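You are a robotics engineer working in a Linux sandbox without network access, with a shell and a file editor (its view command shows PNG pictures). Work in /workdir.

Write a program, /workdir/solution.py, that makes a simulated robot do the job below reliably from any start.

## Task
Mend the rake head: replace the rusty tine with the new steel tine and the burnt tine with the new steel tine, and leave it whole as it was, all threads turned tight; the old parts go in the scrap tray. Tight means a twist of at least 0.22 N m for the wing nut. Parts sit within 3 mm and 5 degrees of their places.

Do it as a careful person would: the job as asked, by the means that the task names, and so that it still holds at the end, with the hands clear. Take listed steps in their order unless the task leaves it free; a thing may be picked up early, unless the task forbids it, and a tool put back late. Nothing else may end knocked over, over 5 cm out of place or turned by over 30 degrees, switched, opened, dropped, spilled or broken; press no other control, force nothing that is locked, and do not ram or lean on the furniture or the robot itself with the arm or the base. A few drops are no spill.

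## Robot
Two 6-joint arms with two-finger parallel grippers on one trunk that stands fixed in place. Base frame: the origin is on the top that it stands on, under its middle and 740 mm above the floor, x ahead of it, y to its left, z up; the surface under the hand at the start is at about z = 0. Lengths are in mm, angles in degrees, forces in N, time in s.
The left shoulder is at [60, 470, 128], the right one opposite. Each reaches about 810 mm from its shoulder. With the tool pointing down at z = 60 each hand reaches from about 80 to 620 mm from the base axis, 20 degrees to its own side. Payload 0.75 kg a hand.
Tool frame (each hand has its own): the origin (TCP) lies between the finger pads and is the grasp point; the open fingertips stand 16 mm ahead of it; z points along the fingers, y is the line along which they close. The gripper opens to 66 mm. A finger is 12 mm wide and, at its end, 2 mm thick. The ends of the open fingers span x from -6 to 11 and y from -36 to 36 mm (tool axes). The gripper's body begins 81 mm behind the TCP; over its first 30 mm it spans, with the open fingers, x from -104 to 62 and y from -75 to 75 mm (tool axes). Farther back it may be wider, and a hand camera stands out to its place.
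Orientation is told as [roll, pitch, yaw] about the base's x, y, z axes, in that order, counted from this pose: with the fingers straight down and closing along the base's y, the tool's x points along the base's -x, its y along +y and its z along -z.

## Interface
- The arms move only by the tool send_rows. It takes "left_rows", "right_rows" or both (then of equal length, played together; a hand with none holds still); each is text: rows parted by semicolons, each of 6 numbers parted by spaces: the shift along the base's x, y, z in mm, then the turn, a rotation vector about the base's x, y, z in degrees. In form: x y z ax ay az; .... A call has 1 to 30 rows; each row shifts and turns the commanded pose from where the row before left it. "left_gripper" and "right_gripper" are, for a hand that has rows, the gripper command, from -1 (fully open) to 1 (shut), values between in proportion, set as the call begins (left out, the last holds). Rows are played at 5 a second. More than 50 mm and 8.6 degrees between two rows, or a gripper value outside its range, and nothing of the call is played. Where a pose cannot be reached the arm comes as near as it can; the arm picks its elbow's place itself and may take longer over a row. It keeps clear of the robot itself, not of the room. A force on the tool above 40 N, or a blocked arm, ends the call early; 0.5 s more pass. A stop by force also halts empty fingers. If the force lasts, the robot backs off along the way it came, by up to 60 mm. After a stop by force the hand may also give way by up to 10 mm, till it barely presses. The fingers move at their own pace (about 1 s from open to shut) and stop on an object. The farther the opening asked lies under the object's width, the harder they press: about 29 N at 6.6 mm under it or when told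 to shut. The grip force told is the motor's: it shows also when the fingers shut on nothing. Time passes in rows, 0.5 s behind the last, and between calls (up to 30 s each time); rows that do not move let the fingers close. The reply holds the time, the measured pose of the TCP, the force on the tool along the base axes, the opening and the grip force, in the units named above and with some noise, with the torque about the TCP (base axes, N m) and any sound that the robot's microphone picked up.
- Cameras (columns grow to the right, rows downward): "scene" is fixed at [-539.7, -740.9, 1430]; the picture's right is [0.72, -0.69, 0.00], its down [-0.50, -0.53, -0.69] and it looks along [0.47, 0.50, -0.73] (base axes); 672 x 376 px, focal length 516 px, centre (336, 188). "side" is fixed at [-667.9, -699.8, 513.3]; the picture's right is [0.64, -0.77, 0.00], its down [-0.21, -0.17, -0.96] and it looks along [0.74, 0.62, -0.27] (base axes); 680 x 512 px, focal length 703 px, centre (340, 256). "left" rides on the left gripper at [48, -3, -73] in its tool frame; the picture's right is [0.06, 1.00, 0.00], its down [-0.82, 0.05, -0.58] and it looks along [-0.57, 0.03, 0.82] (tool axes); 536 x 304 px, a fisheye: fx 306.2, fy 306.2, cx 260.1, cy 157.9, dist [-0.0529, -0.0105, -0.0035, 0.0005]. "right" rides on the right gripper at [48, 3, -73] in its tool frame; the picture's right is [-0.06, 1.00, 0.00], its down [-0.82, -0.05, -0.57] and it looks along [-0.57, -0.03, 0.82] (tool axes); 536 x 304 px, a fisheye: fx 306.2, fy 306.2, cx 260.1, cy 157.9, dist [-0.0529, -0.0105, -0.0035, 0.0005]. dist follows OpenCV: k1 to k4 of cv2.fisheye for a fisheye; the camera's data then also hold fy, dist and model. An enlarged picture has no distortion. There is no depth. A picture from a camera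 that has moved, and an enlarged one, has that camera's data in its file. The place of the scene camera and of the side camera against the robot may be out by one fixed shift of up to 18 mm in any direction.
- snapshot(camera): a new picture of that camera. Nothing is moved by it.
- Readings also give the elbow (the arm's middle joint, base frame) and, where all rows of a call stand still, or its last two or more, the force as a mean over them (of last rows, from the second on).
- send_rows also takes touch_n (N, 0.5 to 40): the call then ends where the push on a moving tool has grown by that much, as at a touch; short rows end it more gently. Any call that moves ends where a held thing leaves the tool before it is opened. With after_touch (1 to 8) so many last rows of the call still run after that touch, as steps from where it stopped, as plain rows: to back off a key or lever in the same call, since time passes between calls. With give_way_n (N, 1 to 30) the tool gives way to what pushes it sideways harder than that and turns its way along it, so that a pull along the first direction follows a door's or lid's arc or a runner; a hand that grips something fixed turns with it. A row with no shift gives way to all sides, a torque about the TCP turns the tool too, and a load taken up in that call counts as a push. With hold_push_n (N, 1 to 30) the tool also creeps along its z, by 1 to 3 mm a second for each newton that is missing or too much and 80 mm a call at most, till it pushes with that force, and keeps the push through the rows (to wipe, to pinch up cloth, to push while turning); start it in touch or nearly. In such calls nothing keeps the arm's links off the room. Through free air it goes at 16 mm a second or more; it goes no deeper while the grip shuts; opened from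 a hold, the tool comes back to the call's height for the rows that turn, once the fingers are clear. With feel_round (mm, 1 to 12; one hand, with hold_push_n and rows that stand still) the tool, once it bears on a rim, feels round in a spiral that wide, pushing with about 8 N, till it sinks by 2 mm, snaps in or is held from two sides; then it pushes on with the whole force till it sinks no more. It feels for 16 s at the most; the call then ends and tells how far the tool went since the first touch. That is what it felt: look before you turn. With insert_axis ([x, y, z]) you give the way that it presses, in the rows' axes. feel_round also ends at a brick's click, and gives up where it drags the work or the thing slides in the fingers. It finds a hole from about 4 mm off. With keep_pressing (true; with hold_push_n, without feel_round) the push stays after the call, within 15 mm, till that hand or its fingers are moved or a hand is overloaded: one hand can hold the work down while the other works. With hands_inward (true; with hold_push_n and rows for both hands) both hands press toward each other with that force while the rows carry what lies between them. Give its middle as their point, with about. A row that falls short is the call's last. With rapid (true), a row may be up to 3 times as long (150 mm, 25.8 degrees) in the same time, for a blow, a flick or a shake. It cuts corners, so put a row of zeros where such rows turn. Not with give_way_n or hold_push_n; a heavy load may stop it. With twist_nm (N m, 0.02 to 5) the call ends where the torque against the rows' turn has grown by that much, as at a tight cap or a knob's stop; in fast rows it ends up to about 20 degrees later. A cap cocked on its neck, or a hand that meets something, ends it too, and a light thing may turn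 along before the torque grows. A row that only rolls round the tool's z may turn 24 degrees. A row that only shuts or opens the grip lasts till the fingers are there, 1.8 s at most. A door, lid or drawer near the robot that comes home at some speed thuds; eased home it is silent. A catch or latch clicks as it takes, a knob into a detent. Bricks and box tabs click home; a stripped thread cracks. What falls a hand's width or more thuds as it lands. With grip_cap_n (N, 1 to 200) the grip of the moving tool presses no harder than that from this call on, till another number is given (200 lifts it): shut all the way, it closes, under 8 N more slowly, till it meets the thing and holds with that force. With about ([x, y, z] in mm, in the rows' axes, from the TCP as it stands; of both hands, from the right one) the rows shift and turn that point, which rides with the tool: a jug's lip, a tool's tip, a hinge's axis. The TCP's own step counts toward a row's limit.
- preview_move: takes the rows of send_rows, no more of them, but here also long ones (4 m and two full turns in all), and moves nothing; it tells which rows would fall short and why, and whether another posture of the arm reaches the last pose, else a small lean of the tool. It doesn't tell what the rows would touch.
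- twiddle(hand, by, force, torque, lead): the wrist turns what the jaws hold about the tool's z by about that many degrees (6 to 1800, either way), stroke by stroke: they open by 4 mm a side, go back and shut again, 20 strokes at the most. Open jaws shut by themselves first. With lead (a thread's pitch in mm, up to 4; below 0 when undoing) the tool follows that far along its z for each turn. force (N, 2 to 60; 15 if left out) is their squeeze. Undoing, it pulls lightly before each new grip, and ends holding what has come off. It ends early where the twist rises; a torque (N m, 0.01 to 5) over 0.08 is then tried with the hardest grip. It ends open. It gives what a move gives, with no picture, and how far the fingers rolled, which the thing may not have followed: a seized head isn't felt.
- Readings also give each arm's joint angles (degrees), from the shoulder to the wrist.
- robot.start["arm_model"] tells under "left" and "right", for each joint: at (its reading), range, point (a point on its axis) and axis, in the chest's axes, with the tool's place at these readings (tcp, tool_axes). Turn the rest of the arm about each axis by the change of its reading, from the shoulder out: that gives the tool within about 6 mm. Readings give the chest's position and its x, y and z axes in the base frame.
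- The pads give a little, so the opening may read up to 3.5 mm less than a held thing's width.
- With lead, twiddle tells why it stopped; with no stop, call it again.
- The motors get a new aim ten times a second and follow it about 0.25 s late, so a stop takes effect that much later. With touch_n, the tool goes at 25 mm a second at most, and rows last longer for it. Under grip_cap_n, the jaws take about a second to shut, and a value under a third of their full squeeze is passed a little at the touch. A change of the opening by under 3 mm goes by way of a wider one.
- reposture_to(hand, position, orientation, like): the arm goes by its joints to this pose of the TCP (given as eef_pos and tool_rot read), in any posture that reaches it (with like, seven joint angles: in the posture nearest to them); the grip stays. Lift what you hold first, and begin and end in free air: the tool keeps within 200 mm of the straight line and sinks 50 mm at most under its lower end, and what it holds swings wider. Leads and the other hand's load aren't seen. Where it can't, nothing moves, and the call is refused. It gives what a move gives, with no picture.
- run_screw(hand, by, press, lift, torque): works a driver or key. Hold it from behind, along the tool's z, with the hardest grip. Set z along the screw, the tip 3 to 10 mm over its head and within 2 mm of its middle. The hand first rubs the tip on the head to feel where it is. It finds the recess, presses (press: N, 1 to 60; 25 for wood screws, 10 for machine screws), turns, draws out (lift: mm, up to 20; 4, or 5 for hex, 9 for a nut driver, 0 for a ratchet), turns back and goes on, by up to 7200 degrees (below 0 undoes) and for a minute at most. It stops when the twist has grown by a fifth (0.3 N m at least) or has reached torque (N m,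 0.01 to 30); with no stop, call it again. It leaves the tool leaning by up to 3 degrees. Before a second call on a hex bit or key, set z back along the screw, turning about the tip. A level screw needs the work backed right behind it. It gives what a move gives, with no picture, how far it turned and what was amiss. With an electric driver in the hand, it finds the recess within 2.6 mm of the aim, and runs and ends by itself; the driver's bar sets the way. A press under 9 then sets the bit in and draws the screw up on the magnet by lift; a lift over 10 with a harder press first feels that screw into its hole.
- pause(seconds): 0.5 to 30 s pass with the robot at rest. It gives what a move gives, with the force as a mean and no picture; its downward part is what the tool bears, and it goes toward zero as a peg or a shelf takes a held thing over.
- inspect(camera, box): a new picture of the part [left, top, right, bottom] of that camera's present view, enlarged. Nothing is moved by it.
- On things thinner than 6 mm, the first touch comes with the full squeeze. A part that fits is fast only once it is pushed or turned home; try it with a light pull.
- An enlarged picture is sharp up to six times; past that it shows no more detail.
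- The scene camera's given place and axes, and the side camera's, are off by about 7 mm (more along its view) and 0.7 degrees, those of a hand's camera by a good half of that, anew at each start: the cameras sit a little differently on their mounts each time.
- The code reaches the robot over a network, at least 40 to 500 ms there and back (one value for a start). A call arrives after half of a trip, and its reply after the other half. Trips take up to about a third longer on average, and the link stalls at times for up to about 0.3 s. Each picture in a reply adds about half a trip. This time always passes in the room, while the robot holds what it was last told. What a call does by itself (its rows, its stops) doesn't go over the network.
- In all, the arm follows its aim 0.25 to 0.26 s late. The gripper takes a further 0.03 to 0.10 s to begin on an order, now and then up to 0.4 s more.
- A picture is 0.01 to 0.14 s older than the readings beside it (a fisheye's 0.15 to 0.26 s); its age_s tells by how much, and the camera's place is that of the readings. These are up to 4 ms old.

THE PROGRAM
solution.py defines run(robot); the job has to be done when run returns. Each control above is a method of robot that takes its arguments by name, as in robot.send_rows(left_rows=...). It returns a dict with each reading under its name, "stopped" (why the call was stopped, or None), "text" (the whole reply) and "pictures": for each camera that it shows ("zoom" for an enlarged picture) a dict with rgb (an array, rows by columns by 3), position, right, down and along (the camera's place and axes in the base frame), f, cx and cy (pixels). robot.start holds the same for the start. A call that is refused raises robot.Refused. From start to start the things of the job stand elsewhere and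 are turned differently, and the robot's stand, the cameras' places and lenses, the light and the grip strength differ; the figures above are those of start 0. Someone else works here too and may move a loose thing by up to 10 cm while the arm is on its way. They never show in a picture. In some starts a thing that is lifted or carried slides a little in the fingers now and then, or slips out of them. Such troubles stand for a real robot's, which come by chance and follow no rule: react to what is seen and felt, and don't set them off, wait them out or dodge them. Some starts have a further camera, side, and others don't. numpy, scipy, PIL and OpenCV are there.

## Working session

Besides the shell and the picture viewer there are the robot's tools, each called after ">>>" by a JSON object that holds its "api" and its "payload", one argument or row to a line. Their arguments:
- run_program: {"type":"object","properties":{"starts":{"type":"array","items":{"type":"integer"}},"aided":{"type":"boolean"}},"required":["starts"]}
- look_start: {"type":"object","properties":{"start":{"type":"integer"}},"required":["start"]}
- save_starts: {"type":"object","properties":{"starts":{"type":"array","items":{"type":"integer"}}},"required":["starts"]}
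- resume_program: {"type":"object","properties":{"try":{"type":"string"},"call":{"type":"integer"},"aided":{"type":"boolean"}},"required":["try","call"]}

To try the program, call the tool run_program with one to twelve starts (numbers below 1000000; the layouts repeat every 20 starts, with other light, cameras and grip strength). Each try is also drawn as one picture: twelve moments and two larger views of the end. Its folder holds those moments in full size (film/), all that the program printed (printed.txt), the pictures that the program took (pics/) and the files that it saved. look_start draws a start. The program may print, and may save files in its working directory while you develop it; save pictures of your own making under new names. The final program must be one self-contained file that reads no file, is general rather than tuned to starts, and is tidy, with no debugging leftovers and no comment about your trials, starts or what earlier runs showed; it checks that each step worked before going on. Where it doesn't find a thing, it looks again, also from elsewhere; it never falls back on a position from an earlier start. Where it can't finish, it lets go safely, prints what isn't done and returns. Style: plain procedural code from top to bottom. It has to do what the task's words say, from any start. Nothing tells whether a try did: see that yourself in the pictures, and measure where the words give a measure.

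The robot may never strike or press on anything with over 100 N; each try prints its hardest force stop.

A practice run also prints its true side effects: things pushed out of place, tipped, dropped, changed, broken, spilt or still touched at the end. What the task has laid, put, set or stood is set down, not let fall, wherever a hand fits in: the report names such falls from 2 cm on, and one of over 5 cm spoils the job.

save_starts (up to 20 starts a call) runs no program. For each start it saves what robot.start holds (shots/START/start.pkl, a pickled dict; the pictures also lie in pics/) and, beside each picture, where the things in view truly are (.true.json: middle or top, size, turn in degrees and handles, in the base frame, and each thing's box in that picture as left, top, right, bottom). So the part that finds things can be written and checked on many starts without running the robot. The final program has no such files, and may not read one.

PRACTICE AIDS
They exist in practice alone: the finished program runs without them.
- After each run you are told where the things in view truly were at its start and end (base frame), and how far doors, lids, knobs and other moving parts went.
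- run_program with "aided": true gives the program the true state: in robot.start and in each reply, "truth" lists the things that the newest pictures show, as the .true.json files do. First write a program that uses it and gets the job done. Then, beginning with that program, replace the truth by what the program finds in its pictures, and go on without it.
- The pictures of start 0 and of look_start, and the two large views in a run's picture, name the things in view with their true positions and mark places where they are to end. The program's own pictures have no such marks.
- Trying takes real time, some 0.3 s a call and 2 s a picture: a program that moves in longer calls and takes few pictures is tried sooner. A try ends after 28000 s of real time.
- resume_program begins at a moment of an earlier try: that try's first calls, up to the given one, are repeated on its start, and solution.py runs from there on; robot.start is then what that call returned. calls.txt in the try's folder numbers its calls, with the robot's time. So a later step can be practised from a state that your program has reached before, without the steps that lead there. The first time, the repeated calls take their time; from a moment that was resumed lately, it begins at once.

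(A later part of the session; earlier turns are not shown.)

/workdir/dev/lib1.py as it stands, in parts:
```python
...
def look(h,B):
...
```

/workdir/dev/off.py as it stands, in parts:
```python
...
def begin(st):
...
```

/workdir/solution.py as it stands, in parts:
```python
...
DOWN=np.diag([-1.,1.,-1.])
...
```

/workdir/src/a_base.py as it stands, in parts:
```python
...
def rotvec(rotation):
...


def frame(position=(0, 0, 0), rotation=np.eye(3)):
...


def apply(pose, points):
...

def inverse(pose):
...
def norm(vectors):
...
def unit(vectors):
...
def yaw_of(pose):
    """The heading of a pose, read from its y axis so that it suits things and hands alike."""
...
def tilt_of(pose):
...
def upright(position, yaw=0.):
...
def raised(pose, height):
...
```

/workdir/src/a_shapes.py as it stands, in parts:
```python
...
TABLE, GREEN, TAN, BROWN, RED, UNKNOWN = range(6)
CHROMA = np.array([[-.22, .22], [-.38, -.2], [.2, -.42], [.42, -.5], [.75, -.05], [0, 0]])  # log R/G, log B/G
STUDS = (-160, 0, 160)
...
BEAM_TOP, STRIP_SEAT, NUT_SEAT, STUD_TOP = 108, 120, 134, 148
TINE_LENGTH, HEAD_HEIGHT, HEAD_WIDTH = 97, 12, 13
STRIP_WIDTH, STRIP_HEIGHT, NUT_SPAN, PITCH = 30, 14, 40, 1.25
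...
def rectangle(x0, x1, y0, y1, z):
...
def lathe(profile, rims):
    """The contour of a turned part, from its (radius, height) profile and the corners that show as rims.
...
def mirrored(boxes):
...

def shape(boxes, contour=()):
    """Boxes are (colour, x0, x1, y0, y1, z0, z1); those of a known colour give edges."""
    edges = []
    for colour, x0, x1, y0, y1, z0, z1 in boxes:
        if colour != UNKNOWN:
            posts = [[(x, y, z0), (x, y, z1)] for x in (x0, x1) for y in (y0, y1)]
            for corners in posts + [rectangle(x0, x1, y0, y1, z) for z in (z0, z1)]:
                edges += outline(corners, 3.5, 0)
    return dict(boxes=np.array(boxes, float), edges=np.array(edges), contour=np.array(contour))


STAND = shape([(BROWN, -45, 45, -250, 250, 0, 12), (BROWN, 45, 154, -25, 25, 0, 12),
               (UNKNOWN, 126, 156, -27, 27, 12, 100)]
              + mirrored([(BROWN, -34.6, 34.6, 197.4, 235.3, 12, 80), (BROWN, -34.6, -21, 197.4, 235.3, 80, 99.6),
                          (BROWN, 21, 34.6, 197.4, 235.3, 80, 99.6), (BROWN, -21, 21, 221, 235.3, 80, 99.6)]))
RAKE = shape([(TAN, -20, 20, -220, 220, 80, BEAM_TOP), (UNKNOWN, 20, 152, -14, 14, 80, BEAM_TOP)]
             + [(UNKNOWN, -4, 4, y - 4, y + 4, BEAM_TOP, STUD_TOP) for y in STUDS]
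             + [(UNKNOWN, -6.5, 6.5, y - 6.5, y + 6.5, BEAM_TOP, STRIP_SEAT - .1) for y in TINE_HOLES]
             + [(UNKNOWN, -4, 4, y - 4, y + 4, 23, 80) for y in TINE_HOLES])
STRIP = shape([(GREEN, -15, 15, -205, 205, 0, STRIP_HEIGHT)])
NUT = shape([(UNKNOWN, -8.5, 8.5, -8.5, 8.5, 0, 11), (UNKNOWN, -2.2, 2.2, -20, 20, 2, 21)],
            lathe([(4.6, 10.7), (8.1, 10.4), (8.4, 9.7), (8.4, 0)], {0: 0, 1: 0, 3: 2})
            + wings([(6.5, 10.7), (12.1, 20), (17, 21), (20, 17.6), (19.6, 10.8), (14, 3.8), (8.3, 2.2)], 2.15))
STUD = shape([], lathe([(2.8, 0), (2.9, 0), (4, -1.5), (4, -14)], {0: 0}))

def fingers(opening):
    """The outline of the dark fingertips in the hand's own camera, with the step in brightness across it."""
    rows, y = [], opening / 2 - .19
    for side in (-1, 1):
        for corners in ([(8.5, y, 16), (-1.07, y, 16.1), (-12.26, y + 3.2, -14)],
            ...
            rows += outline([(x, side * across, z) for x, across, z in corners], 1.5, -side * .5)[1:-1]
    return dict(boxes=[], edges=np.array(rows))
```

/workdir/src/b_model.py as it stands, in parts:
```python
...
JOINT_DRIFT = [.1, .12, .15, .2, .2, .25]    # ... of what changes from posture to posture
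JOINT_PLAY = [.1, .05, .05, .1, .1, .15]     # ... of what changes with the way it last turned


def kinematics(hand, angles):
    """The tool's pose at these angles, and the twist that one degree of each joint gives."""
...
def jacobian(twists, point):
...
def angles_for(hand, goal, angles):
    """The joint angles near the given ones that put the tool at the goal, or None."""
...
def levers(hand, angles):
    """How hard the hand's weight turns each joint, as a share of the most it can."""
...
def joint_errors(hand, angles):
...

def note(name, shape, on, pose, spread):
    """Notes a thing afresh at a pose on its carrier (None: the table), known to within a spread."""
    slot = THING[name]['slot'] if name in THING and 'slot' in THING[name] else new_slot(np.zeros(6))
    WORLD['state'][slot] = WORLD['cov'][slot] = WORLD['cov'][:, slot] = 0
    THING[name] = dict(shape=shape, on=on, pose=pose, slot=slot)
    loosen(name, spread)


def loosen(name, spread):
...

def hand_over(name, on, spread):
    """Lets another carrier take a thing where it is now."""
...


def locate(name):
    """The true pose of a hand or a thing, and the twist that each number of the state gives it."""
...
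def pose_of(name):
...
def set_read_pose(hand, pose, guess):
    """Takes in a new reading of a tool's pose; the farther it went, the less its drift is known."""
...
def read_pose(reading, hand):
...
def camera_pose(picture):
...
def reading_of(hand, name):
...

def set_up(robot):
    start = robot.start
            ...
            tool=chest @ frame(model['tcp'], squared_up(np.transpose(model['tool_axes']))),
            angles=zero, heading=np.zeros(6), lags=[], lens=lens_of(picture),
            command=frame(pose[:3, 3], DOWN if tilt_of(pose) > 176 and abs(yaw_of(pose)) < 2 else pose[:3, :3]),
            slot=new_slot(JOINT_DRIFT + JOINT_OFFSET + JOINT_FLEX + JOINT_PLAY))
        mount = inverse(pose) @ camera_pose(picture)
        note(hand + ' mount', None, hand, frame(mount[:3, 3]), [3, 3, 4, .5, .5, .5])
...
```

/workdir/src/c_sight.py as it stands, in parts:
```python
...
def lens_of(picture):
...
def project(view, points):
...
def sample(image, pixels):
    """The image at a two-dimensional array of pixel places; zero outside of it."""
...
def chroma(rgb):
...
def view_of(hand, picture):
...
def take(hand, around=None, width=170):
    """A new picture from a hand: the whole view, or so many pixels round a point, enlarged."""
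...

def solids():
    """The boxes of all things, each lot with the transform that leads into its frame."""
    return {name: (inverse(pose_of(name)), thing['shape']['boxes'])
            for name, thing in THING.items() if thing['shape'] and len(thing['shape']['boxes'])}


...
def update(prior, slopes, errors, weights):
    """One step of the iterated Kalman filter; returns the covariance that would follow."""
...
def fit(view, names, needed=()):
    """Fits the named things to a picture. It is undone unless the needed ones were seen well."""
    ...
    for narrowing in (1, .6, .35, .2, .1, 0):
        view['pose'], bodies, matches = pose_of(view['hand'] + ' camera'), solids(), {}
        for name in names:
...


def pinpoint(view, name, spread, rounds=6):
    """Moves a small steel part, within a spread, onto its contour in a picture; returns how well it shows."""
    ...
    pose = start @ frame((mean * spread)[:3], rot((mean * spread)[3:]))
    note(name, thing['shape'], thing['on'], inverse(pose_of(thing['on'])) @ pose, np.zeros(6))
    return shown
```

View /workdir/pics/a.png

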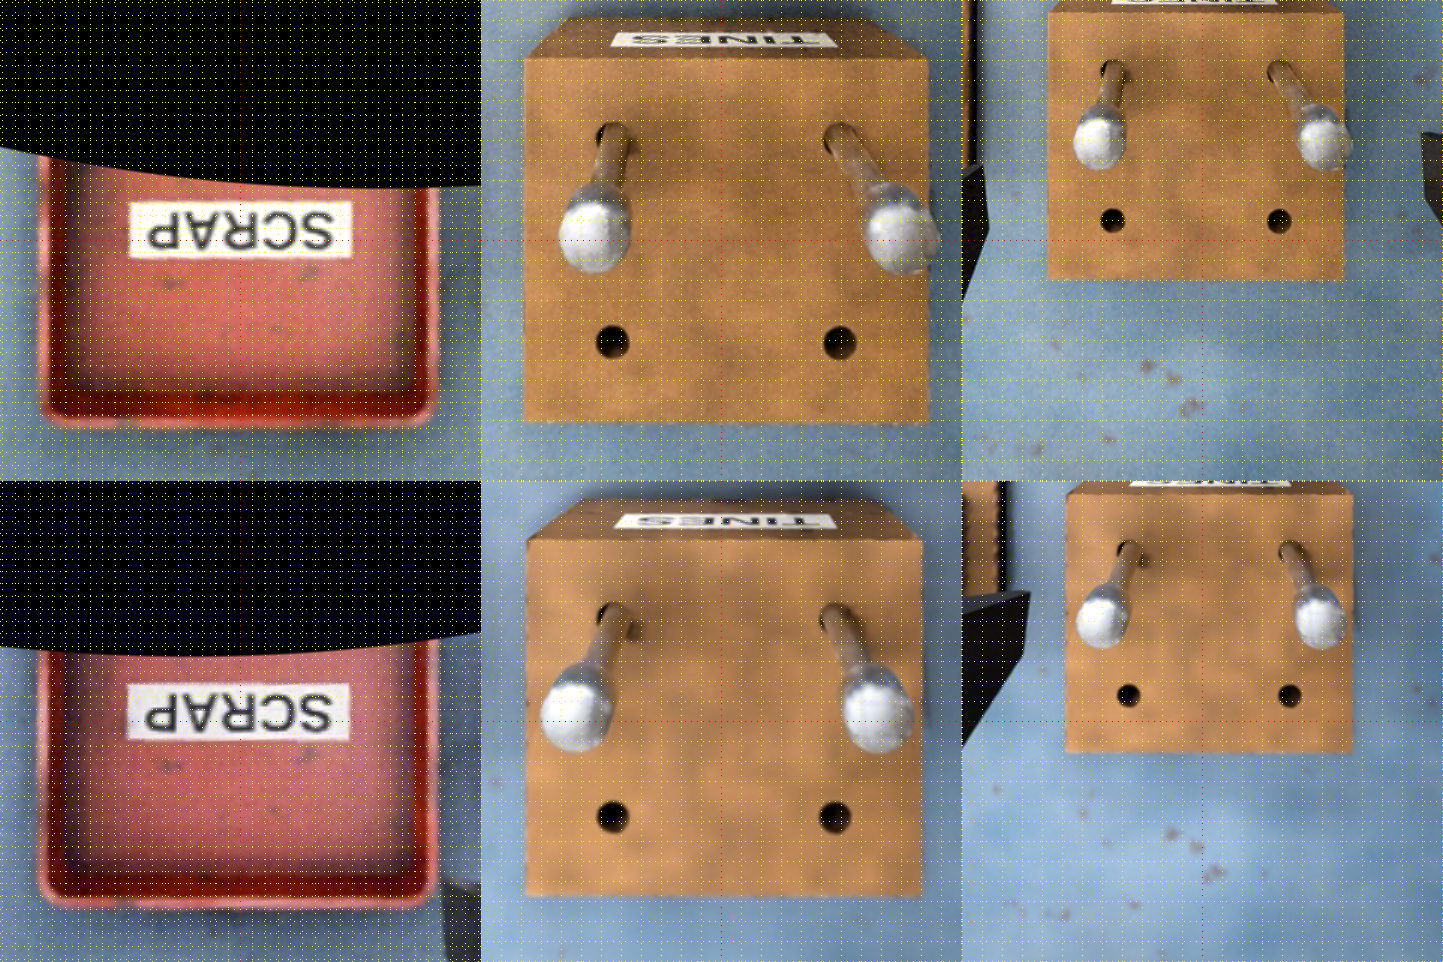

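```bash
cd /workdir/src && python3 - <<'EOF'
s=open('a_shapes.py').read()
s=s.replace('''    return dict(boxes=np.array(boxes, float), edges=np.array(edges), contour=np.array(contour))
''','''        hull += [(x, y, z) for x in np.linspace(x0, x1, 2 + int(x1 - x0) // 20)
                 for y in np.linspace(y0, y1, 2 + int(y1 - y0) // 20) for z in np.linspace(z0, z1, 2 + int(z1 - z0) // 30)]
    return dict(boxes=np.array(boxes, float), edges=np.array(edges), hull=np.array(hull), contour=np.array(contour),
                patches=patches)
''').replace("    edges = []\n","    edges, hull = [], []\n").replace('''def shape(boxes, contour=()):
    """Boxes are (colour, x0, x1, y0, y1, z0, z1); those of a known colour give edges."""''','''def shape(boxes, contour=(), patches=()):
    """Boxes are (colour, x0, x1, y0, y1, z0, z1); those of a known colour give edges.

    Patches are (colour, x0, x1, y0, y1, z): flat faces by which the thing is told from afar.
    """''')
s=s.replace("(BROWN, -21, 21, 221, 235.3, 80, 99.6)]))","(BROWN, -21, 21, 221, 235.3, 80, 99.6)]),\n              patches=[(GREEN, -15, 15, -205, 205, NUT_SEAT), (GREEN, 20, 150, -13, 13, 102)])")
s=s.replace("STRIP = shape([(GREEN, -15, 15, -205, 205, 0, STRIP_HEIGHT)])","""STRIP = shape([(GREEN, -15, 15, -205, 205, 0, STRIP_HEIGHT)], patches=[(GREEN, -15, 15, -205, 205, 10)])
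BLOCK = shape([(BROWN, -45, 45, -50, 50, 0, 70)], patches=[(BROWN, -45, 45, -50, 50, 70)])
TRAY = shape(mirrored([(UNKNOWN, -75, 75, 74, 80, 0, 30)]) + [(UNKNOWN, x, x + 6, -80, 80, 0, 30) for x in (-75, 69)],
             patches=[(RED, -75, 75, -80, 80, 25)])
HAND = shape([(UNKNOWN, -104, 62, -75, 75, -125, -81)]
             + mirrored([(UNKNOWN, -5, 11, 27, 37, -5, 16), (UNKNOWN, -17, 17, 30, 52, -81, -5)]))
TRUNK = shape([(UNKNOWN, -50, 50, -50, 50, 0, 700)]
              + mirrored([(UNKNOWN, -45, 165, 365, 575, 0, 70), (UNKNOWN, -10, 130, 400, 540, 70, 250)]))""")
s=s.replace("STUD = shape(","""TINE = shape([(UNKNOWN, -6.5, 6.5, -6.5, 6.5, -HEAD_HEIGHT, 0), (UNKNOWN, -3.5, 3.5, -3.5, 3.5, -TINE_LENGTH, -HEAD_HEIGHT)],
             lathe([(4.5, 0), (5.5, -.3), (6.5, -1.5), (6.5, -12), (3.4, -12.1), (3.4, -80), (.6, -97)], {1: 0, 3: 2}))
HOLE = shape([], lathe([(4.6, 0), (6, 0)], {0: 0}))
STUD = shape(""")
s=s.replace("return dict(boxes=[], edges=np.array(rows))","return dict(shape([]), edges=np.array(rows))")
open('a_shapes.py','w').write(s)
s=open('b_model.py').read()
s=s.replace("angles=zero, heading=np.zeros(6), lags=[], lens=lens_of(picture),","angles=zero, heading=np.zeros(6), lens=lens_of(picture), mount=inverse(pose) @ camera_pose(picture),\n            lag_weight=np.tile(np.diag([.1, .05, .3]), (6, 1, 1)), lag_sum=np.outer(DEAD_BAND, [0, 0, .3]),")
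a=s.index("        mount = inverse(pose)")
s=s[:a]+'''        mount = ARM[hand]['mount']
        note(hand + ' mount', shape([]), hand, frame(mount[:3, 3]), [3, 3, 4, .5, .5, .5])
        note(hand + ' camera', shape([]), hand + ' mount', frame(rotation=mount[:3, :3]))
        note(hand + ' body', HAND, hand, frame())
    note('trunk', TRUNK, None, frame())
    take_reading(start)


'''
s=s.replace('''def set_up(''','''def take_reading(reading):
    WORLD['reading'] = reading
    for hand in HANDS:
        set_read_pose(hand, read_pose(reading, hand), np.array(reading_of(hand, 'joint angles'))[JOINTS])


def set_up(''')
s=s.replace("def note(name, shape, on, pose, spread):","def note(name, form, on, pose, spread=0):").replace("dict(shape=shape, on=on","dict(shape=form, on=on").replace("if name in THING and 'slot' in THING[name] else","if name in THING else").replace("def hand_over(name, on, spread):","def hand_over(name, on, spread=0):")
s=s.replace("# ... of what changes with the way it last turned\n","# ... of what changes with the way it last turned\nDEAD_BAND = [.3, .7, .3, .15, .2, .15]        # first guess of how far friction holds a joint back\n")
open('b_model.py','w').write(s)
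s=open('c_sight.py').read()
s=s.replace('''def solids():
    """The boxes of all things, each lot with the transform that leads into its frame."""
    return {name: (inverse(pose_of(name)), thing['shape']['boxes'])
            for name, thing in THING.items() if thing['shape'] and len(thing['shape']['boxes'])}
''','''def solids(leave_out=()):
    """The boxes of the things, each lot with the transform that leads into its frame."""
    return {name: (inverse(pose_of(name)), thing['shape']['boxes'])
            for name, thing in THING.items() if len(thing['shape']['boxes']) and name not in leave_out}
''').replace("solids(), {}","solids([view['hand'] + ' body', 'trunk']), {}").replace("inverse(pose_of(thing['on'])) @ pose, np.zeros(6))","inverse(pose_of(thing['on'])) @ pose)")
s+='''def look(hand, around=None, needed=()):
    """Takes a picture and fits all the wooden parts to it; view['good'] tells if the needed ones showed."""
    view = take(hand, around)
    view['good'] = fit(view, [name for name, thing in THING.items() if len(thing['shape']['edges'])], needed)
    return view


# ---------------------------------------------------------------- finding things from afar

def colour_map(view, colour):
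    """1 where a picture has the colour, -1 where it has another, 0 where it is too dark to tell."""
    rgb = cv2.GaussianBlur(view['rgb'], None, 1)
    nearest = norm(chroma(rgb)[:, :, None] - CHROMA).argmin(-1)
    same = np.isin(nearest, [TAN, BROWN] if colour == BROWN else [colour])
    return np.where(rgb.max(-1) < 45, 0, 2 * same - 1).astype(np.float32)


def table_grid(height, step):
    x, y = np.meshgrid(np.arange(0, 600, step), np.arange(-700, 700, step), indexing='ij')
    return np.stack([x, y, np.full(x.shape, float(height))], -1)


def distance_to(bodies, points):
    """How far each point is from the nearest of the bodies."""
    least = np.full(points.shape[:-1], np.inf)
    for into, boxes in bodies:
        local = apply(into, points)[..., None, :]
        least = np.minimum(least, norm(np.maximum(boxes[:, 1::2] - local, local - boxes[:, 2::2]).clip(0)).min(-1))
    return least


def search(view, name, form, yaws, step=4):
    """The upright pose on the table at which a shape's patches best meet a picture's colours, or None."""
    places = table_grid(0, step)
    scores = np.zeros((len(yaws), *places.shape[:2]), np.float32)
    others = solids([name, 'left body', 'right body'] + [n for n in THING if carrier_of(n) == name])
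    for weight, (colour, x0, x1, y0, y1, height) in zip((1, .25), form['patches']):
        evidence = sample(colour_map(view, colour), project(view, table_grid(height, step)))
        half = int(np.hypot(max(-x0, x1), max(-y0, y1)) + 20) // step
        cells = np.stack(np.meshgrid(*[np.arange(-half, half + 1) * step] * 2, [0], indexing='ij'), -1)[:, :, 0]
        for score, yaw in zip(scores, yaws):
            local = cells @ rot(UP * yaw)
            outside = np.maximum(np.array([x0, y0]) - local[..., :2], local[..., :2] - [x1, y1]).max(-1)
            inner, ring = outside < 0, (outside > step) & (outside < 18)
            kernel = (inner / inner.sum() - .7 * ring / ring.sum()).astype(np.float32)
            score += weight * cv2.filter2D(evidence, -1, kernel, borderType=cv2.BORDER_CONSTANT)
    scores[:, distance_to(others.values(), places) < 25] = -1
    turn, i, j = np.unravel_index(scores.argmax(), scores.shape)
    return upright(places[i, j], yaws[turn]) if scores.max() > .65 else None


def carrier_of(name):
    """The hand or the thing on the table that a thing rests on in the end."""
    return name if name in HANDS or THING[name]['on'] is None else carrier_of(THING[name]['on'])


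def sighted(view, name, seen):
    """Tells the filter that a picture shows a thing at about this place and heading."""
    pose, effect = locate(name)
    slopes = jacobian(effect - locate(view['hand'] + ' camera')[1], pose[:3, 3])[[0, 1, 5]]
    WORLD['cov'] = update(WORLD['state'], slopes, gap(pose, seen)[[0, 1, 5]], 1 / np.square([5, 5, 2]))
    view['pose'] = pose_of(view['hand'] + ' camera')


def find(view, name, form, yaws):
    """Notes a loose thing afresh where a picture shows it on the table; returns whether it does."""
    seen = search(view, name, form, yaws)
    if seen is not None:
        note(name, form, None, seen, [50, 50, 0, 0, 0, 20])
        sighted(view, name, seen)
    return seen is not None


'''
open('c_sight.py','w').write(s)
EOF
cat > d_move.py <<'EOF'
# ---------------------------------------------------------------- moving

def send(hand, poses, **options):
    """Plays a list of commanded poses; returns why that stopped early, or None."""
    arm = ARM[hand]
    for first in range(0, len(poses), 30):
        part = poses[first:first + 30]
        rows = [' '.join('%.3f' % value for value in gap(a, b)) for a, b in zip([arm['command']] + part, part)]
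        reading = WORLD['robot'].send_rows(**{hand + '_rows': '; '.join(rows)}, **options)
        take_reading(reading)
        arm['command'] = read_pose(reading, hand) if reading['stopped'] else part[-1]
        if reading['stopped']:
            return reading['stopped']
    return None


def jaws(hand, opening):
    return {hand + '_gripper': 1 - opening / 33}


def grip(hand, opening):
    """Opens or shuts a hand; returns the opening that it reached."""
    send(hand, [ARM[hand]['command']], **jaws(hand, opening))
    return reading_of(hand, 'gripper_width')


def true_angles(hand):
    return ARM[hand]['angles'] + joint_errors(hand, ARM[hand]['angles'])


def lag_of(hand):
    """How far each joint stands behind its command."""
    arm = ARM[hand]
    aim = angles_for(hand, arm['command'], arm['angles'])
    return np.zeros(6) if aim is None else aim - arm['angles']


def friction(hand, angles):
    """Each joint's sag at these angles and its dead band, as learnt from the moves so far."""
    terms = np.linalg.solve(ARM[hand]['lag_weight'], ARM[hand]['lag_sum'][..., None])[..., 0]
    return terms[:, 0] + terms[:, 1] * levers(hand, angles), terms[:, 2].clip(.05)


def learn_friction(hand, way):
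    arm = ARM[hand]
    terms = np.column_stack([np.ones(6), levers(hand, arm['angles']), way]) * np.abs(way)[:, None]
    arm['lag_weight'] = arm['lag_weight'] + terms[:, :, None] * terms[:, None]
    arm['lag_sum'] = arm['lag_sum'] + terms * lag_of(hand)[:, None]


def follow(hand, path, lead=.9, **options):
    """Takes the joints along a path of true angles, commanding each ahead by its friction."""
    angles, true = ARM[hand]['angles'], true_angles(hand)
    sag, band = friction(hand, angles)
    ahead, error, poses = np.clip((lag_of(hand) - sag) / band, -1.5, 1.5), joint_errors(hand, true), []
    last = angles
    for target in path:
        target = angles + target - true - joint_errors(hand, target) + error
        way = np.sign(target - last) * (np.abs(target - last) > .03)
        ahead = np.where((way != 0) & (ahead * way < lead - .3), way * lead, ahead)
        poses.append(kinematics(hand, target + friction(hand, target)[0] + band * ahead)[0])
        last = target
    return send(hand, poses + poses[-1:], **options)


def within_limits(hand, angles):
    if angles is None:
        return False
    low, high = ARM[hand]['limits'].T
    read = angles - WORLD['state'][ARM[hand]['slot']][6:12]
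    return bool(np.all((read > low + [3, 3, 25, 3, 3, 3]) & (read < high - 3)))


def posture_for(hand, goal):
    """The joint angles, elbow up, at which a hand reaches a pose, or None."""
    arm = ARM[hand]
    seed = np.array([0, 15, 85, 0, 80, 0.])
    ahead, wanted = (point - arm['points'][0] for point in (kinematics(hand, seed)[0][:3, 3], goal[:3, 3]))
    seed[0] = (np.arctan2(wanted[1], wanted[0]) - np.arctan2(ahead[1], ahead[0])) / RAD * arm['axes'][0, 2]
    seed[5] = gap(kinematics(hand, seed)[0], goal)[3:] @ kinematics(hand, seed)[1][3:, 5]
    angles = angles_for(hand, goal, seed)
    angles = None if angles is None else (angles + 180) % 360 - 180
    return angles if within_limits(hand, angles) else None


def straight(hand, angles, goal, speed):
    """The joint angles along a straight line to a goal, rolling the way that the wrist allows, or None."""
    start = kinematics(hand, angles)[0]
    across = np.cross(start[:3, 2], goal[:3, 2])
    swing = unit(across) * np.arctan2(norm(across), start[:3, 2] @ goal[:3, 2]) / RAD
    short, shift = rotvec(start[:3, :3].T @ rot(-swing) @ goal[:3, :3])[2], goal[:3, 3] - start[:3, 3]
    for roll in (short, short - 360 * np.sign(short)):
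        path, count = [angles], int(max(norm(shift) / speed, np.hypot(norm(swing), roll) / 6.5)) + 1
        for f in np.arange(1, count + 1) / count:
            pose = frame(start[:3, 3] + shift * f, rot(swing * f) @ start[:3, :3] @ rot(UP * roll * f))
            path.append(angles_for(hand, pose, path[-1]))
            if not within_limits(hand, path[-1]):
                break
        else:
            return path[1:]
    return None


def route(hand, goals, speed):
    path = [true_angles(hand)]
    for goal in goals:
        leg = straight(hand, path[-1], goal, speed)
        if leg is None:
            return None
        path += leg
    return path[1:]


def require(condition, complaint):
    if not condition:
        raise RuntimeError(complaint)


def move(hand, *goals, speed=12, **options):
    """Moves a hand in straight lines through true poses; returns why it stopped early, or None."""
    path = route(hand, goals, speed)
    require(path, 'the %s hand cannot reach its goal' % hand)
    return follow(hand, path, **options)


def settle(hand, goal, point=(0, 0, 0), tolerance=.6):
    """Brings a point of the tool exactly to where it is in the goal, the last of the way by the wrist."""
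    for _ in range(8):
        pose, twists = kinematics(hand, true_angles(hand))
        error = np.r_[apply(goal, point) - apply(pose, point), gap(pose, goal)[3:]]
        if norm(error[:2]) < tolerance and abs(error[2]) < 1.5 and norm(error[3:5]) < 1.3 and abs(error[5]) < tolerance:
            break
        if norm(error[:2]) > 3.5 or abs(error[2]) > 4 or norm(error[3:5]) > 1.3:
            move(hand, goal)
            continue
        joints, rows = ([3, 4, 5], [0, 1, 5]) if abs(error[2]) < 1.2 else ([1, 3, 4, 5], [0, 1, 2, 5])
        step = np.zeros(6)
        step[joints] = np.linalg.solve(jacobian(twists, apply(pose, point))[np.ix_(rows, joints)], error[rows])
        follow(hand, [true_angles(hand) + step], lead=.7)


def load_of(hand):
    """Points on a hand and on what it carries, in the tool's frame."""
    into = inverse(pose_of(hand))
    return np.vstack([apply(into @ pose_of(name), thing['shape']['hull']) for name, thing in THING.items()
                      if carrier_of(name) == hand and len(thing['shape']['hull'])])


def obstacles(hand, leave_out=()):
    return solids([name for name in THING if carrier_of(name) == hand] + list(leave_out)).values()


def travel(hand, goal, speed=35, **options):
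    """Takes a hand through free air to a goal, by the simplest way that keeps clear of all things."""
    start, load, bodies = pose_of(hand), load_of(hand), obstacles(hand)
    margin = min(20, *(distance_to(bodies, apply(pose, load)).min() - 1.5 for pose in (start, goal)))
    ways = []
    for height in (0, 170, 210, 250, 300):
        for out, back in ((0, 0), (1, 0), (0, 1), (1, 1)):
            leave, arrive = (raised(pose, max(0, height - pose[2, 3])) for pose in (start, goal))
            turn_off, turn_in = frame((-80 * out, 0, 0)) @ leave, frame((-80 * back, 0, 0)) @ arrive
            stops = [start, leave, turn_off, turn_in, arrive, goal]
            ways.append([b for a, b in zip(stops, stops[1:]) if b is goal or norm(gap(a, b)) > 1])
    best = (-1, None)
    for way in ways:
        path = route(hand, way, speed)
        if path:
            poses = [kinematics(hand, (a + b) / 2)[0] for a, b in zip(path, path[1:])] + [goal]
            best = max(best, (min(distance_to(bodies, apply(pose, load)).min() for pose in poses), path), key=lambda b: b[0])
            if best[0] >= margin:
                break
    room, path = best
    require(path and room >= min(margin, 5), 'the %s hand has no free way' % hand)
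    require(not follow(hand, path, **options), 'the %s hand was stopped on its way' % hand)
    if len(path) > 2:
        last, before = path[-1] - path[-2], path[-2] - path[-3]
        learn_friction(hand, np.sign(last) * (np.abs(last) > .5) * (last * before > 0))


def roll(hand, degrees, opening, wait, rise=0., **options):
    """Turns the last joint alone, anticlockwise from above, after so many rows' time for the jaws."""
    start, count = ARM[hand]['command'], int(abs(degrees) / 23) + 1
    poses = [raised(start, rise * f) @ frame(rotation=rot(-UP * degrees * f)) for f in np.arange(1, count + 1) / count]
    return send(hand, [start] * wait + poses, **jaws(hand, opening), **options)


EOF
cat > e_job.py <<'EOF'
# ---------------------------------------------------------------- the job: getting one's bearings

def side_of(hand):
    return np.sign(ARM[hand]['points'][0][1])


def other(hand):
    return HANDS[1 - HANDS.index(hand)]


def nearest_hand(point):
    return min(HANDS, key=lambda hand: norm((point - ARM[hand]['points'][0])[:2]))


def pointing_down(position, yaw=0.):
    return upright(position, yaw) @ frame(rotation=DOWN)


def on_rake(y, z):
    return apply(pose_of('rake'), (0, y, z))


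def stand_aside(hand):
    """Takes a hand up to its own side, out of the other's way."""
    goal = pointing_down((260, 340 * side_of(hand), 290))
    if norm(gap(pose_of(hand), goal)[:3]) > 30:
        travel(hand, goal)


def lookouts(hand):
    """Views of the table from one high place after another."""
    for x, y, yaw in ((190, 220, 0), (230, 120, 0), (260, 400, 0), (280, 300, -90), (280, 250, 90), (330, 250, 180)):
        if y < 200:
            stand_aside(other(hand))
        travel(hand, pointing_down((x, y * side_of(hand), 315), yaw * side_of(hand)))
        yield take(hand)


def find_rake(view):
    """Finds the whole rake on its stand in a hand's picture, and with it the errors of that hand."""
    before = WORLD['state'].copy(), WORLD['cov'].copy(), dict(THING)
    seen = search(view, 'stand', STAND, np.arange(-180, 180, 3))
    if seen is None:
        return False
    if 'stand' not in THING:
        note('stand', STAND, None, seen, [50, 50, 0, 0, 0, 20])
        note('rake', RAKE, 'stand', frame(), [.7, .7, .1, 0, 0, .1])
        note('strip', STRIP, 'rake', frame(UP * STRIP_SEAT), [.4, .4, .1, 0, 0, .1])
        for y in STUDS:
            note(('nut', y), NUT, 'rake', frame((0, y, NUT_SEAT)))
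    sighted(view, 'stand', seen)
    if fit(view, ['stand', 'rake', 'strip'], needed=['stand', 'strip']):
        return True
    WORLD['state'], WORLD['cov'] = before[:2]
    THING.clear()
    THING.update(before[2])
    return False


def sight_fingers(view):
    """Finds how the camera sits on its hand from the fingertips in its picture."""
    note('fingers', fingers(reading_of(view['hand'], 'gripper_width')), view['hand'], frame())
    good = fit(view, ['fingers'], needed=['fingers'])
    del THING['fingers']
    return good


def find_others(view):
    if 'tray' not in THING:
        find(view, 'tray', TRAY, np.arange(-90, 90, 6))
    if 'block' not in THING and find(view, 'block', BLOCK, np.arange(-90, 90, 6)):
        if not fit(view, ['block'], needed=['block']):
            del THING['block']


def survey():
    """Finds the rake with each hand's camera, and the tray and the block of new tines with either."""
    for hand in HANDS:
        for view in lookouts(hand):
            if sight_fingers(view) and find_rake(view):
                find_others(view)
                break
        else:
            require(False, 'the %s hand does not see the rake' % hand)
    for hand in HANDS:
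        views = lookouts(hand)
        while not ('tray' in THING and 'block' in THING) and (view := next(views, None)):
            fit(view, ['stand', 'rake', 'strip'])
            find_others(view)
    require('tray' in THING and 'block' in THING, 'the scrap tray or the new tines are not to be seen')


# ---------------------------------------------------------------- the job: holding things

def carried_to(hand, name, goal):
    """The tool's pose that puts the thing in the hand at a goal."""
    return goal @ inverse(pose_of(name)) @ pose_of(hand)


def best_pose(hand, poses, leave_out=(), lift=40):
    """Of some poses for the tool, the first that it reaches with the most room round it, or None."""
    load, bodies = load_of(hand), obstacles(hand, [*leave_out, other(hand) + ' body'])
    poses = [pose for pose in poses if posture_for(hand, pose) is not None and posture_for(hand, raised(pose, lift)) is not None]
    return max(poses, key=lambda pose: min(20, distance_to(bodies, apply(pose, load)).min()), default=None)


def nearest_roll(hand, poses):
    """The poses in the order of how little the wrist is rolled in them."""
    postures = [(posture_for(hand, pose), pose) for pose in poses]
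    return [pose for angles, pose in sorted((p for p in postures if p[0] is not None), key=lambda p: abs(p[0][5]))]


def set_down(hand, name, goal, opening):
    """Lowers the thing in the hand till it bears on its place, lets go and lifts the hand off."""
    tool = carried_to(hand, name, goal)
    settle(hand, raised(tool, 10), tolerance=1.5)
    move(hand, raised(tool, -5), speed=4)
    grip(hand, opening)
    note(name, THING[name]['shape'], None, upright(pose_of(name)[:3, 3] * [1, 1, 0], yaw_of(pose_of(name))))
    move(hand, raised(pose_of(hand), 45))


# ---------------------------------------------------------------- the job: the wing nuts

NUT_OPEN = 54     # the opening that clears the wings
NUT_GRIP = 18     # the TCP's height over the nut's foot
THREAD = 8.3      # how far a nut rises before it is off the thread


def nut_grasp(nut, flipped=0):
    pose = pose_of(nut)
    return pointing_down(pose[:3, 3] + UP * NUT_GRIP, yaw_of(pose) + 180 * flipped)


def nearest_nut_grasp(hand, nut):
    return min((nut_grasp(nut, k) for k in (0, 1)), key=lambda pose: norm(gap(pose_of(hand), pose)[3:]))


def spot_nut(view, nut, spread):
    """Pinpoints an upright nut near its noted pose, trying all headings if need be."""
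    thing = dict(THING[nut])
    if pinpoint(view, nut, [*spread, 0, 0, 8]) > .42:
        return True
    trials = []
    for yaw in range(0, 180, 30):
        note(nut, NUT, thing['on'], thing['pose'] @ upright((0, 0, 0), yaw))
        trials.append((pinpoint(view, nut, [*spread, 0, 0, 12]), THING[nut]['pose']))
    score, pose = max(trials, key=lambda trial: trial[0])
    note(nut, NUT, thing['on'], pose if score > .42 else thing['pose'])
    return score > .42


def holds_nut(hand):
    return abs(reading_of(hand, 'gripper_width') - (NUT_SPAN - 1.5)) < 2


def reach_round_nut(hand, nut, flipped):
    """Brings the open jaws from above to either side of a nut's wing tips."""
    travel(hand, raised(nut_grasp(nut, flipped), 35), **jaws(hand, NUT_OPEN))
    require(spot_nut(look(hand), nut, [2, 2, 1]), 'a wing nut is not where it was')
    settle(hand, raised(nearest_nut_grasp(hand, nut), 28), tolerance=1.5)
    move(hand, nearest_nut_grasp(hand, nut), speed=7)
    centre_on_nut(hand, nut)


def centre_on_nut(hand, nut):
    require(spot_nut(look(hand), nut, [1.2, 1.2, 1.2]), 'the wing nut does not show between the jaws')
    settle(hand, nearest_nut_grasp(hand, nut))


def wrist_roll(hand):
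    """The last joint's angle, counted anticlockwise from above."""
    return ARM[hand]['angles'][5] * np.sign(kinematics(hand, ARM[hand]['angles'])[1][5, 5])


def stroke(hand, nut, way, **options):
    """Grips a nut and turns it as far as the wrist's quarter turn that way; returns why it stopped, or None."""
    before = wrist_roll(hand)
    degrees = way * 90 - before
    stopped = roll(hand, degrees, 0, 2, PITCH * degrees / 360, **options)
    turned = wrist_roll(hand) - before
    THING[nut]['pose'] = THING[nut]['pose'] @ upright(UP * PITCH * turned / 360, turned)
    return stopped


def swing_back(hand, way):
    roll(hand, -way * 180, NUT_OPEN, 1)


def nut_height(nut):
    return THING[nut]['pose'][2, 3] - NUT_SEAT


def unscrew(hand, nut):
    """Turns a nut off its stud and lifts it clear."""
    rolls = [(posture_for(hand, nut_grasp(nut, k)), k) for k in (0, 1)]
    sign = np.sign(kinematics(hand, ARM[hand]['angles'])[1][5, 5])
    reach_round_nut(hand, nut, min((abs(angles[5] * sign + 60), k) for angles, k in rolls if angles is not None)[1])
    strokes_left = int(THREAD / PITCH * 2) + 1
    for count in range(1, 40):
        stroke(hand, nut, 1)
        held = holds_nut(hand)
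        strokes_left -= held
        if held and strokes_left <= 0:
            if lift_nut(hand, nut):
                return
            strokes_left = 2
        swing_back(hand, 1)
        if count % 3 == 1 or not held or strokes_left <= 2:
            loosen('rake', [.3, .3, .05, 0, 0, .05])
            centre_on_nut(hand, nut)
    require(False, 'a wing nut does not come off')


def lift_nut(hand, nut):
    """Pulls lightly at a nut and lifts it if it is off the thread; else leaves the hand where it was."""
    start = pose_of(hand)
    move(hand, raised(start, 9), speed=4)
    if pose_of(hand)[2, 3] - start[2, 3] < 5:
        move(hand, start, speed=5)
        return False
    move(hand, raised(start, 32), speed=8)
    note(nut, NUT, hand, frame(UP * NUT_GRIP, DOWN))
    require(see_held_nut(look(hand), nut), 'the wing nut has left the jaws')
    return True


def see_held_nut(view, nut):
    return holds_nut(view['hand']) and pinpoint(view, nut, [1.5, .5, 2.5, 2, 6, 6], 7) > .42


def strip_place():
    """Where the strip is to lie meanwhile: alongside the rake, on the side away from its socket."""
    return upright(apply(pose_of('stand'), (-115, 0, 0)), yaw_of(pose_of('stand')))


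def park_nut(hand, nut):
    """Stands the nut in the hand on the nearest roomy spot of the table."""
    bodies = [*obstacles(hand, [other(hand) + ' body']), (inverse(strip_place()), STRIP['boxes'])]
    places = table_grid(0, 20).reshape(-1, 3)
    span = norm((places - ARM[hand]['points'][0])[:, :2])
    places = places[(span > 220) & (span < 470) & (places[:, 0] > 70) & (places[:, 0] < pose_of('stand')[0, 3] - 60)]
    room = distance_to(bodies, places)
    place = places[np.argmax(room.clip(0, 75) - .02 * norm(places - pose_of(nut)[:3, 3]))]
    tool = best_pose(hand, nearest_roll(hand, [pointing_down(place + UP * NUT_GRIP, yaw) for yaw in range(0, 360, 45)]))
    require(tool is not None, 'there is no room to put a wing nut down')
    travel(hand, raised(tool, 40))
    require(see_held_nut(look(hand), nut), 'the wing nut has left the jaws')
    set_down(hand, nut, upright(place, yaw_of(pose_of(nut))), NUT_OPEN)
    require(spot_nut(look(hand), nut, [2, 2, 2]), 'the wing nut does not stand where it was put')


def take_nut_off(y):
    hand, nut = nearest_hand(on_rake(y, 0)), ('nut', y)
    stand_aside(other(hand))
    unscrew(hand, nut)
    park_nut(hand, nut)


# ---------------------------------------------------------------- the job: the keeper strip

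STRIP_OPEN = 46
STRIP_GRIP = 18.5  # the TCP's height over the strip's underside


def grasp_strip(hand):
    """Grips the strip across its middle."""
    grasps = lambda: [pointing_down(apply(pose_of('strip'), UP * STRIP_GRIP), yaw_of(pose_of('strip')) + k) for k in (90, -90)]
    tool = best_pose(hand, nearest_roll(hand, grasps()), ['strip'])
    require(tool is not None, 'the keeper strip is out of reach')
    nearest = lambda: min(grasps(), key=lambda pose: norm(gap(tool, pose)))
    travel(hand, raised(tool, 40), **jaws(hand, STRIP_OPEN))
    require(look(hand, needed=['strip'])['good'], 'the keeper strip is not where it was')
    settle(hand, raised(nearest(), 28), tolerance=1.5)
    move(hand, nearest(), speed=7)
    look(hand)
    settle(hand, nearest(), tolerance=.5)
    require(holds_strip(hand, grip(hand, 0)), 'the jaws missed the keeper strip')
    hand_over('strip', hand, [1, 1, 1, 1.5, 1.5, 1])


def holds_strip(hand, opening):
    return abs(opening - (STRIP_WIDTH - 1.5)) < 3


def take_strip_off():
    hand = nearest_hand(on_rake(0, 0))
    stand_aside(other(hand))
    loosen('strip', [.5, .5, 0, 0, 0, .15])
    grasp_strip(hand)
    move(hand, raised(pose_of(hand), 42), speed=6)
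    require(look(hand, needed=['strip'])['good'], 'the keeper strip has left the jaws')
    travel(hand, carried_to(hand, 'strip', raised(strip_place(), 40)), speed=20)
    loosen('strip', [.5, .5, .5, 1, .5, .3])
    require(look(hand, needed=['strip'])['good'], 'the keeper strip has left the jaws')
    set_down(hand, 'strip', strip_place(), STRIP_OPEN)
    loosen('strip', [2, 2, 0, 0, 0, 1])
    require(look(hand, needed=['strip'])['good'], 'the keeper strip does not lie where it was put')


EOF
cat > y_run.py <<'EOF'
def run(robot):
    set_up(robot)
    survey()
    for y in STUDS:
        take_nut_off(y)
    take_strip_off()
EOF
cat > ../dev/harness.py <<'EOF'


# ======================= development harness =======================
import os, pickle, time, traceback, functools
np.set_printoptions(suppress=True, linewidth=220, precision=2)
_T = open('trace.txt', 'w', buffering=1); _D = dict(depth=0, calls=0, log=[], step=0, skip=0, t0=time.time(), pic=0)
def _f(v):
    if isinstance(v, np.ndarray) and v.shape == (4, 4): return '<%.1f %.1f %.1f y%.1f t%.1f>' % (*v[:3, 3], yaw_of(v), min(tilt_of(v), 180 - tilt_of(v)))
    if isinstance(v, dict): return 'view%s' % v.get('n', '') if 'rgb' in v else '{}'
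    if isinstance(v, float): return '%.2f' % v
    if isinstance(v, (list, tuple)): return '[%s]' % ','.join(map(_f, v)) if len(v) < 8 else '[%d]' % len(v)
    return str(v)[:90]
def tr(*a): _T.write('%4d ' % _D['calls'] + ' ' * _D['depth'] + ' '.join(x if isinstance(x, str) else _f(x) for x in a) + '\n')
class _Proxy:
    def __init__(s, r): s.r = r; s.start = r.start; s.Refused = r.Refused
    def __getattr__(s, n):
        def f(**k):
            r = getattr(s.r, n)(**k); _D['calls'] += 1
            _D['log'].append(dict(name=n, args=k, n=_D['calls'], r={a: b for a, b in r.items() if a not in ('pictures',)}))
            if r.get('stopped'): tr('STOP', r['stopped'][:110])
            for key in r:
                if 'sound' in key or 'heard' in key or 'microphone' in key: tr('SOUND', key, str(r[key]))
            return r
        return f
def _overlay(v, names=()):
    im = v.get('im')
    if im is None: im = v['im'] = cv2.resize(v['rgb'].clip(0, 255).astype(np.uint8), None, fx=v['sc'], fy=v['sc'], interpolation=cv2.INTER_CUBIC)
    def dot(p, col): q = np.round((p + .5) * v['sc'] - .5).astype(int).clip(-9, 9999); cv2.rectangle(im, tuple(q.tolist()), tuple(q.tolist()), col, -1)
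    if not names:
        for n, (local, normal, seen, found, reach) in v.get('matches', {}).items():
            px = project(v, apply(pose_of(n), local))
            for p, f, e in zip(px, found, np.abs(((seen - px) * normal).sum(1))): dot(p, (0, 255, 0) if f and e < 1.5 else (255, 255, 0) if f else (255, 0, 0))
    for n in names:
        T = pose_of(n); c = THING[n]['shape']['contour']; P = apply(T, c[:, :3]); f = (c[:, 6:9] @ T[:3, :3].T * unit(v['pose'][:3, 3] - P)).sum(1)
        for p in project(v, P[(f > c[:, 9]) & (f < c[:, 10])]): dot(p, (255, 0, 255))
    cv2.imwrite('v%04d.jpg' % v['n'], im[..., ::-1], [1, 88])
def _state(): return dict(world={k: v for k, v in WORLD.items() if k != 'robot'}, arm=ARM, thing=THING)
def _wrap(name, after=None, quiet=False):
    f = globals().get(name)
    if f is None: return
    def g(*a, **k):
        if not quiet: tr(name, *a, *['%s=%s' % (x, _f(y)) for x, y in k.items()])
        pre = pose_of(a[0]['hand']) if name == 'fit' else None
        _D['depth'] += 1
        try: r = f(*a, **k)
        finally: _D['depth'] -= 1
        if after: after(r, a, k, pre)
        return r
    globals()[name] = g
def _a_take(r, a, k, pre):
    r['n'] = _D['calls']; r['sc'] = 2 if r['dist'] is not None else 1
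    pickle.dump(dict(_state(), view=dict(r, rgb=r['rgb'].astype(np.uint8))), open('s%04d.pkl' % r['n'], 'wb'))
def _a_fit(r, a, k, pre):
    v = a[0]; tr('fit', v, r, gap(pre, pose_of(v['hand'])), ' '.join('%s %.2f' % (n, s) for n, s in v['share'].items())); _overlay(v)
def _a_pin(r, a, k, pre):
    p = THING[a[1]]['pose']; on = THING[a[1]]['on']
    tr('pin', a[0], a[1], float(r), 'on', str(on), p[:3, 3], rotvec(p[:3, :3] @ (DOWN if p[2, 2] < 0 else np.eye(3))))
    if r > .35: _overlay(a[0], [a[1]])
def _hs(h): return 'F%s Tz%.2f w%.1f' % (np.array(reading_of(h, 'force')), reading_of(h, 'wrist_torque')[2], reading_of(h, 'gripper_width'))
def _a_go(r, a, k, pre):
    goal = [x for x in a[1:] if isinstance(x, np.ndarray) and x.shape == (4, 4)][-1]; tr(' = off', gap(goal, pose_of(a[0])), _hs(a[0]))
def _a_follow(r, a, k, pre): _D['log'][-1].update(target=a[1][-1], before=a[1][-2] if len(a[1]) > 1 else None, got=true_angles(a[0]), lag=lag_of(a[0]), fric=friction(a[0], ARM[a[0]]['angles']), lever=levers(a[0], ARM[a[0]]['angles']), hand=a[0])
_wrap('take', _a_take, True); _wrap('fit', _a_fit, True); _wrap('pinpoint', _a_pin, True); _wrap('follow', _a_follow, True)
for _n in ('move', 'settle', 'travel'): _wrap(_n, _a_go)
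for _n in ('roll', 'grip'): _wrap(_n, lambda r, a, k, pre: tr(_f(a[1]), pose_of(a[0]), _hs(a[0])), True)
_wrap('search', lambda r, a, k, pre: tr('search', a[1], r if r is not None else 'None'), True)
def _top(name):
    f = globals().get(name)
    if f is None: return
    def g(*a, **k):
        if _D['depth']: return f(*a, **k)
        _D['step'] += 1
        if _D['step'] <= _D['skip']: return _D['results'][_D['step']]
        tr('==== step', _D['step'], name, *a, 'real %.0f' % (time.time() - _D['t0'])); _D['depth'] += 1
        try: r = f(*a, **k)
        finally: _D['depth'] -= 1
        _D.setdefault('results', {})[_D['step']] = r
        pickle.dump(dict(_state(), step=_D['step'], calls=_D['calls'], results=_D['results']), open('ck%02d_%d.pkl' % (_D['step'], _D['calls']), 'wb'))
        return r
    globals()[name] = g
for _n in TOP: _top(_n)
_run, _set_up = run, set_up
def set_up(robot):
    if RESUME is None: return _set_up(robot)
    c = pickle.load(open(RESUME, 'rb')); WORLD.update(c['world'], robot=robot); ARM.update(c['arm']); THING.update(c['thing'])
    _D.update(skip=c['step'], calls=c['calls'], results=c['results'])
    for n, t in THING.items():
        for s in ('STAND', 'RAKE', 'STRIP', 'NUT', 'TINE', 'BLOCK', 'TRAY', 'HAND', 'TRUNK'):
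            if t['shape']['boxes'].shape == globals()[s]['boxes'].shape and np.allclose(t['shape']['boxes'], globals()[s]['boxes'], atol=1.5): t['shape'] = globals()[s]
def run(robot):
    try:
        _run(_Proxy(robot))
        if 'extra' in globals(): extra()
    except Exception:
        tr(traceback.format_exc()); print(traceback.format_exc()[-500:])
    finally:
        tr('END real %.0f' % (time.time() - _D['t0'])); pickle.dump(_D['log'], open('log.pkl', 'wb'))
EOF
cat > ../dev/build.sh <<'EOF'
#!/bin/bash
# build.sh final | build.sh dev [resume.pkl|-] [extra.py]
cd /workdir
cat src/[a-y]*.py > solution.py
if [ "$1" != final ]; then
  if [ -n "$2" ] && [ "$2" != - ]; then echo -e "\nRESUME = '$(realpath $2)'" >> solution.py; else echo -e "\nRESUME = None" >> solution.py; fi
  echo "TOP = '$(cat dev/top.txt)'.split()" >> solution.py
  [ -n "$3" ] && cat $3 >> solution.py
  cat dev/harness.py >> solution.py
fi
python3 -m py_compile solution.py && wc -l solution.py
EOF
chmod +x ../dev/build.sh; echo "survey take_nut_off take_strip_off" > ../dev/top.txt
cat > ../dev/t4.py <<'EOF'
from off import *
for st in range(20):
  s=begin(st);tr=json.load(open(f'../shots/{st}/pics/000_scene.true.json'));c=[t['centre'] for t in tr['things'] if t['name']=='keeper strip'][0];o=[st,c[:2]];t=time.time()
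  for h in HANDS:
    v=view_of(h,s['pictures'][h]);f=sight_fingers(v);r=find_rake(v);o+=[h,f,r]
    if r: o+=[round(v['share']['stand'],2).item(),round(v['share']['strip'],2).item()];find_others(v)
  print(*o,[(n,pose_of(n)[:2,3].round().tolist(),round(yaw_of(pose_of(n)))) for n in('stand','tray','block') if n in THING],round(time.time()-t))
EOF
cd ../dev && python3 t4.py
```

```text
0 [310.0, 100.0] left True True 0.89 0.92 right True True 0.87 0.96 [('stand', [309.0, 103.0], 1), ('tray', [312.0, -260.0], 0), ('block', [306.0, 451.0], 0)] 5
1 [310.0, 100.0] left True True 0.85 0.89 right True True 0.85 0.94 [('stand', [303.0, 100.0], 0), ('tray', [304.0, -264.0], 0), ('block', [303.0, 450.0], 0)] 6
2 [310.0, 100.0] left True True 0.76 0.69 right True True 0.85 0.95 [('stand', [309.0, 97.0], 0), ('tray', [310.0, -251.0], 1), ('block', [310.0, 441.0], -2)] 5
3 [310.0, 100.0] left True True 0.8 0.92 right True True 0.89 0.83 [('stand', [302.0, 101.0], -2), ('tray', [292.0, -264.0], -6), ('block', [313.0, 448.0], -2)] 5
4 [310.0, 0.0] left True True 0.79 0.87 right True True 0.87 0.91 [('stand', [312.0, -5.0], 1), ('tray', [324.0, -368.0], 0), ('block', [305.0, 342.0], 1)] 5
5 [260.0, 100.0] left True False right True False [] 3
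6 [260.0, 50.0] left True True 0.72 0.88 right True False [('stand', [253.0, 45.0], -5), ('block', [282.0, 388.0], -5)] 4
7 [310.0, 150.0] left True True 0.83 1.0 right True True 0.83 0.91 [('stand', [308.0, 145.0], 1), ('tray', [316.0, -220.0], 0), ('block', [305.0, 490.0], -5)] 5
8 [310.0, 100.0] left True True 0.8 0.78 right True True 0.87 0.89 [('stand', [306.0, 97.0], 0), ('tray', [309.0, -254.0], 0), ('block', [306.0, 442.0], 0)] 6
9 [310.0, 100.0] left True True 0.78 0.92 right True True 0.83 0.92 [('stand', [306.0, 101.0], -1), ('tray', [300.0, -264.0], 0), ('block', [312.0, 449.0], -2)] 5
10 [310.0, 100.0] left True True 0.57 0.87 right True True 0.9 0.95 [('stand', [311.0, 100.0], -1), ('tray', [304.0, -264.0], 0), ('block', [319.0, 446.0], -1)] 5
11 [260.0, 0.0] left True True 0.74 0.86 right True True 0.82 1.0 [('stand', [265.0, 7.0], -3), ('tray', [252.0, -356.0], 0), ('block', [282.0, 352.0], -3)] 5
12 [310.0, 100.0] left True True 0.72 0.91 right True False [('stand', [306.0, 101.0], -2), ('block', [316.0, 396.0], -4)] 5
13 [310.0, 100.0] left True True 0.67 0.77 right True True 0.88 0.85 [('stand', [309.0, 101.0], -1), ('tray', [304.0, -264.0], 0), ('block', [316.0, 447.0], -2)] 7
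14 [260.0, 150.0] left True False right True False [] 2
15 [310.0, 100.0] left True True 0.42 0.91 right True True 0.88 0.94 [('stand', [300.0, 104.0], 0), ('tray', [304.0, -260.0], 0), ('block', [296.0, 450.0], 0)] 5
16 [310.0, 100.0] left True True 0.79 0.78 right True True 0.88 0.95 [('stand', [307.0, 97.0], 3), ('tray', [328.0, -268.0], 0), ('block', [290.0, 444.0], 3)] 7
17 [260.0, 100.0] left True True 0.84 0.85 right True False [('stand', [264.0, 97.0], 0), ('block', [265.0, 438.0], -4)] 5
18 [260.0, 100.0] left True True 0.69 1.0 right True False [('stand', [252.0, 94.0], 0), ('block', [251.0, 441.0], 0)] 5
19 [260.0, 50.0] left True True 0.34 0.62 right True False [('stand', [259.0, 56.0], 2), ('block', [247.0, 402.0], 2)] 5
```

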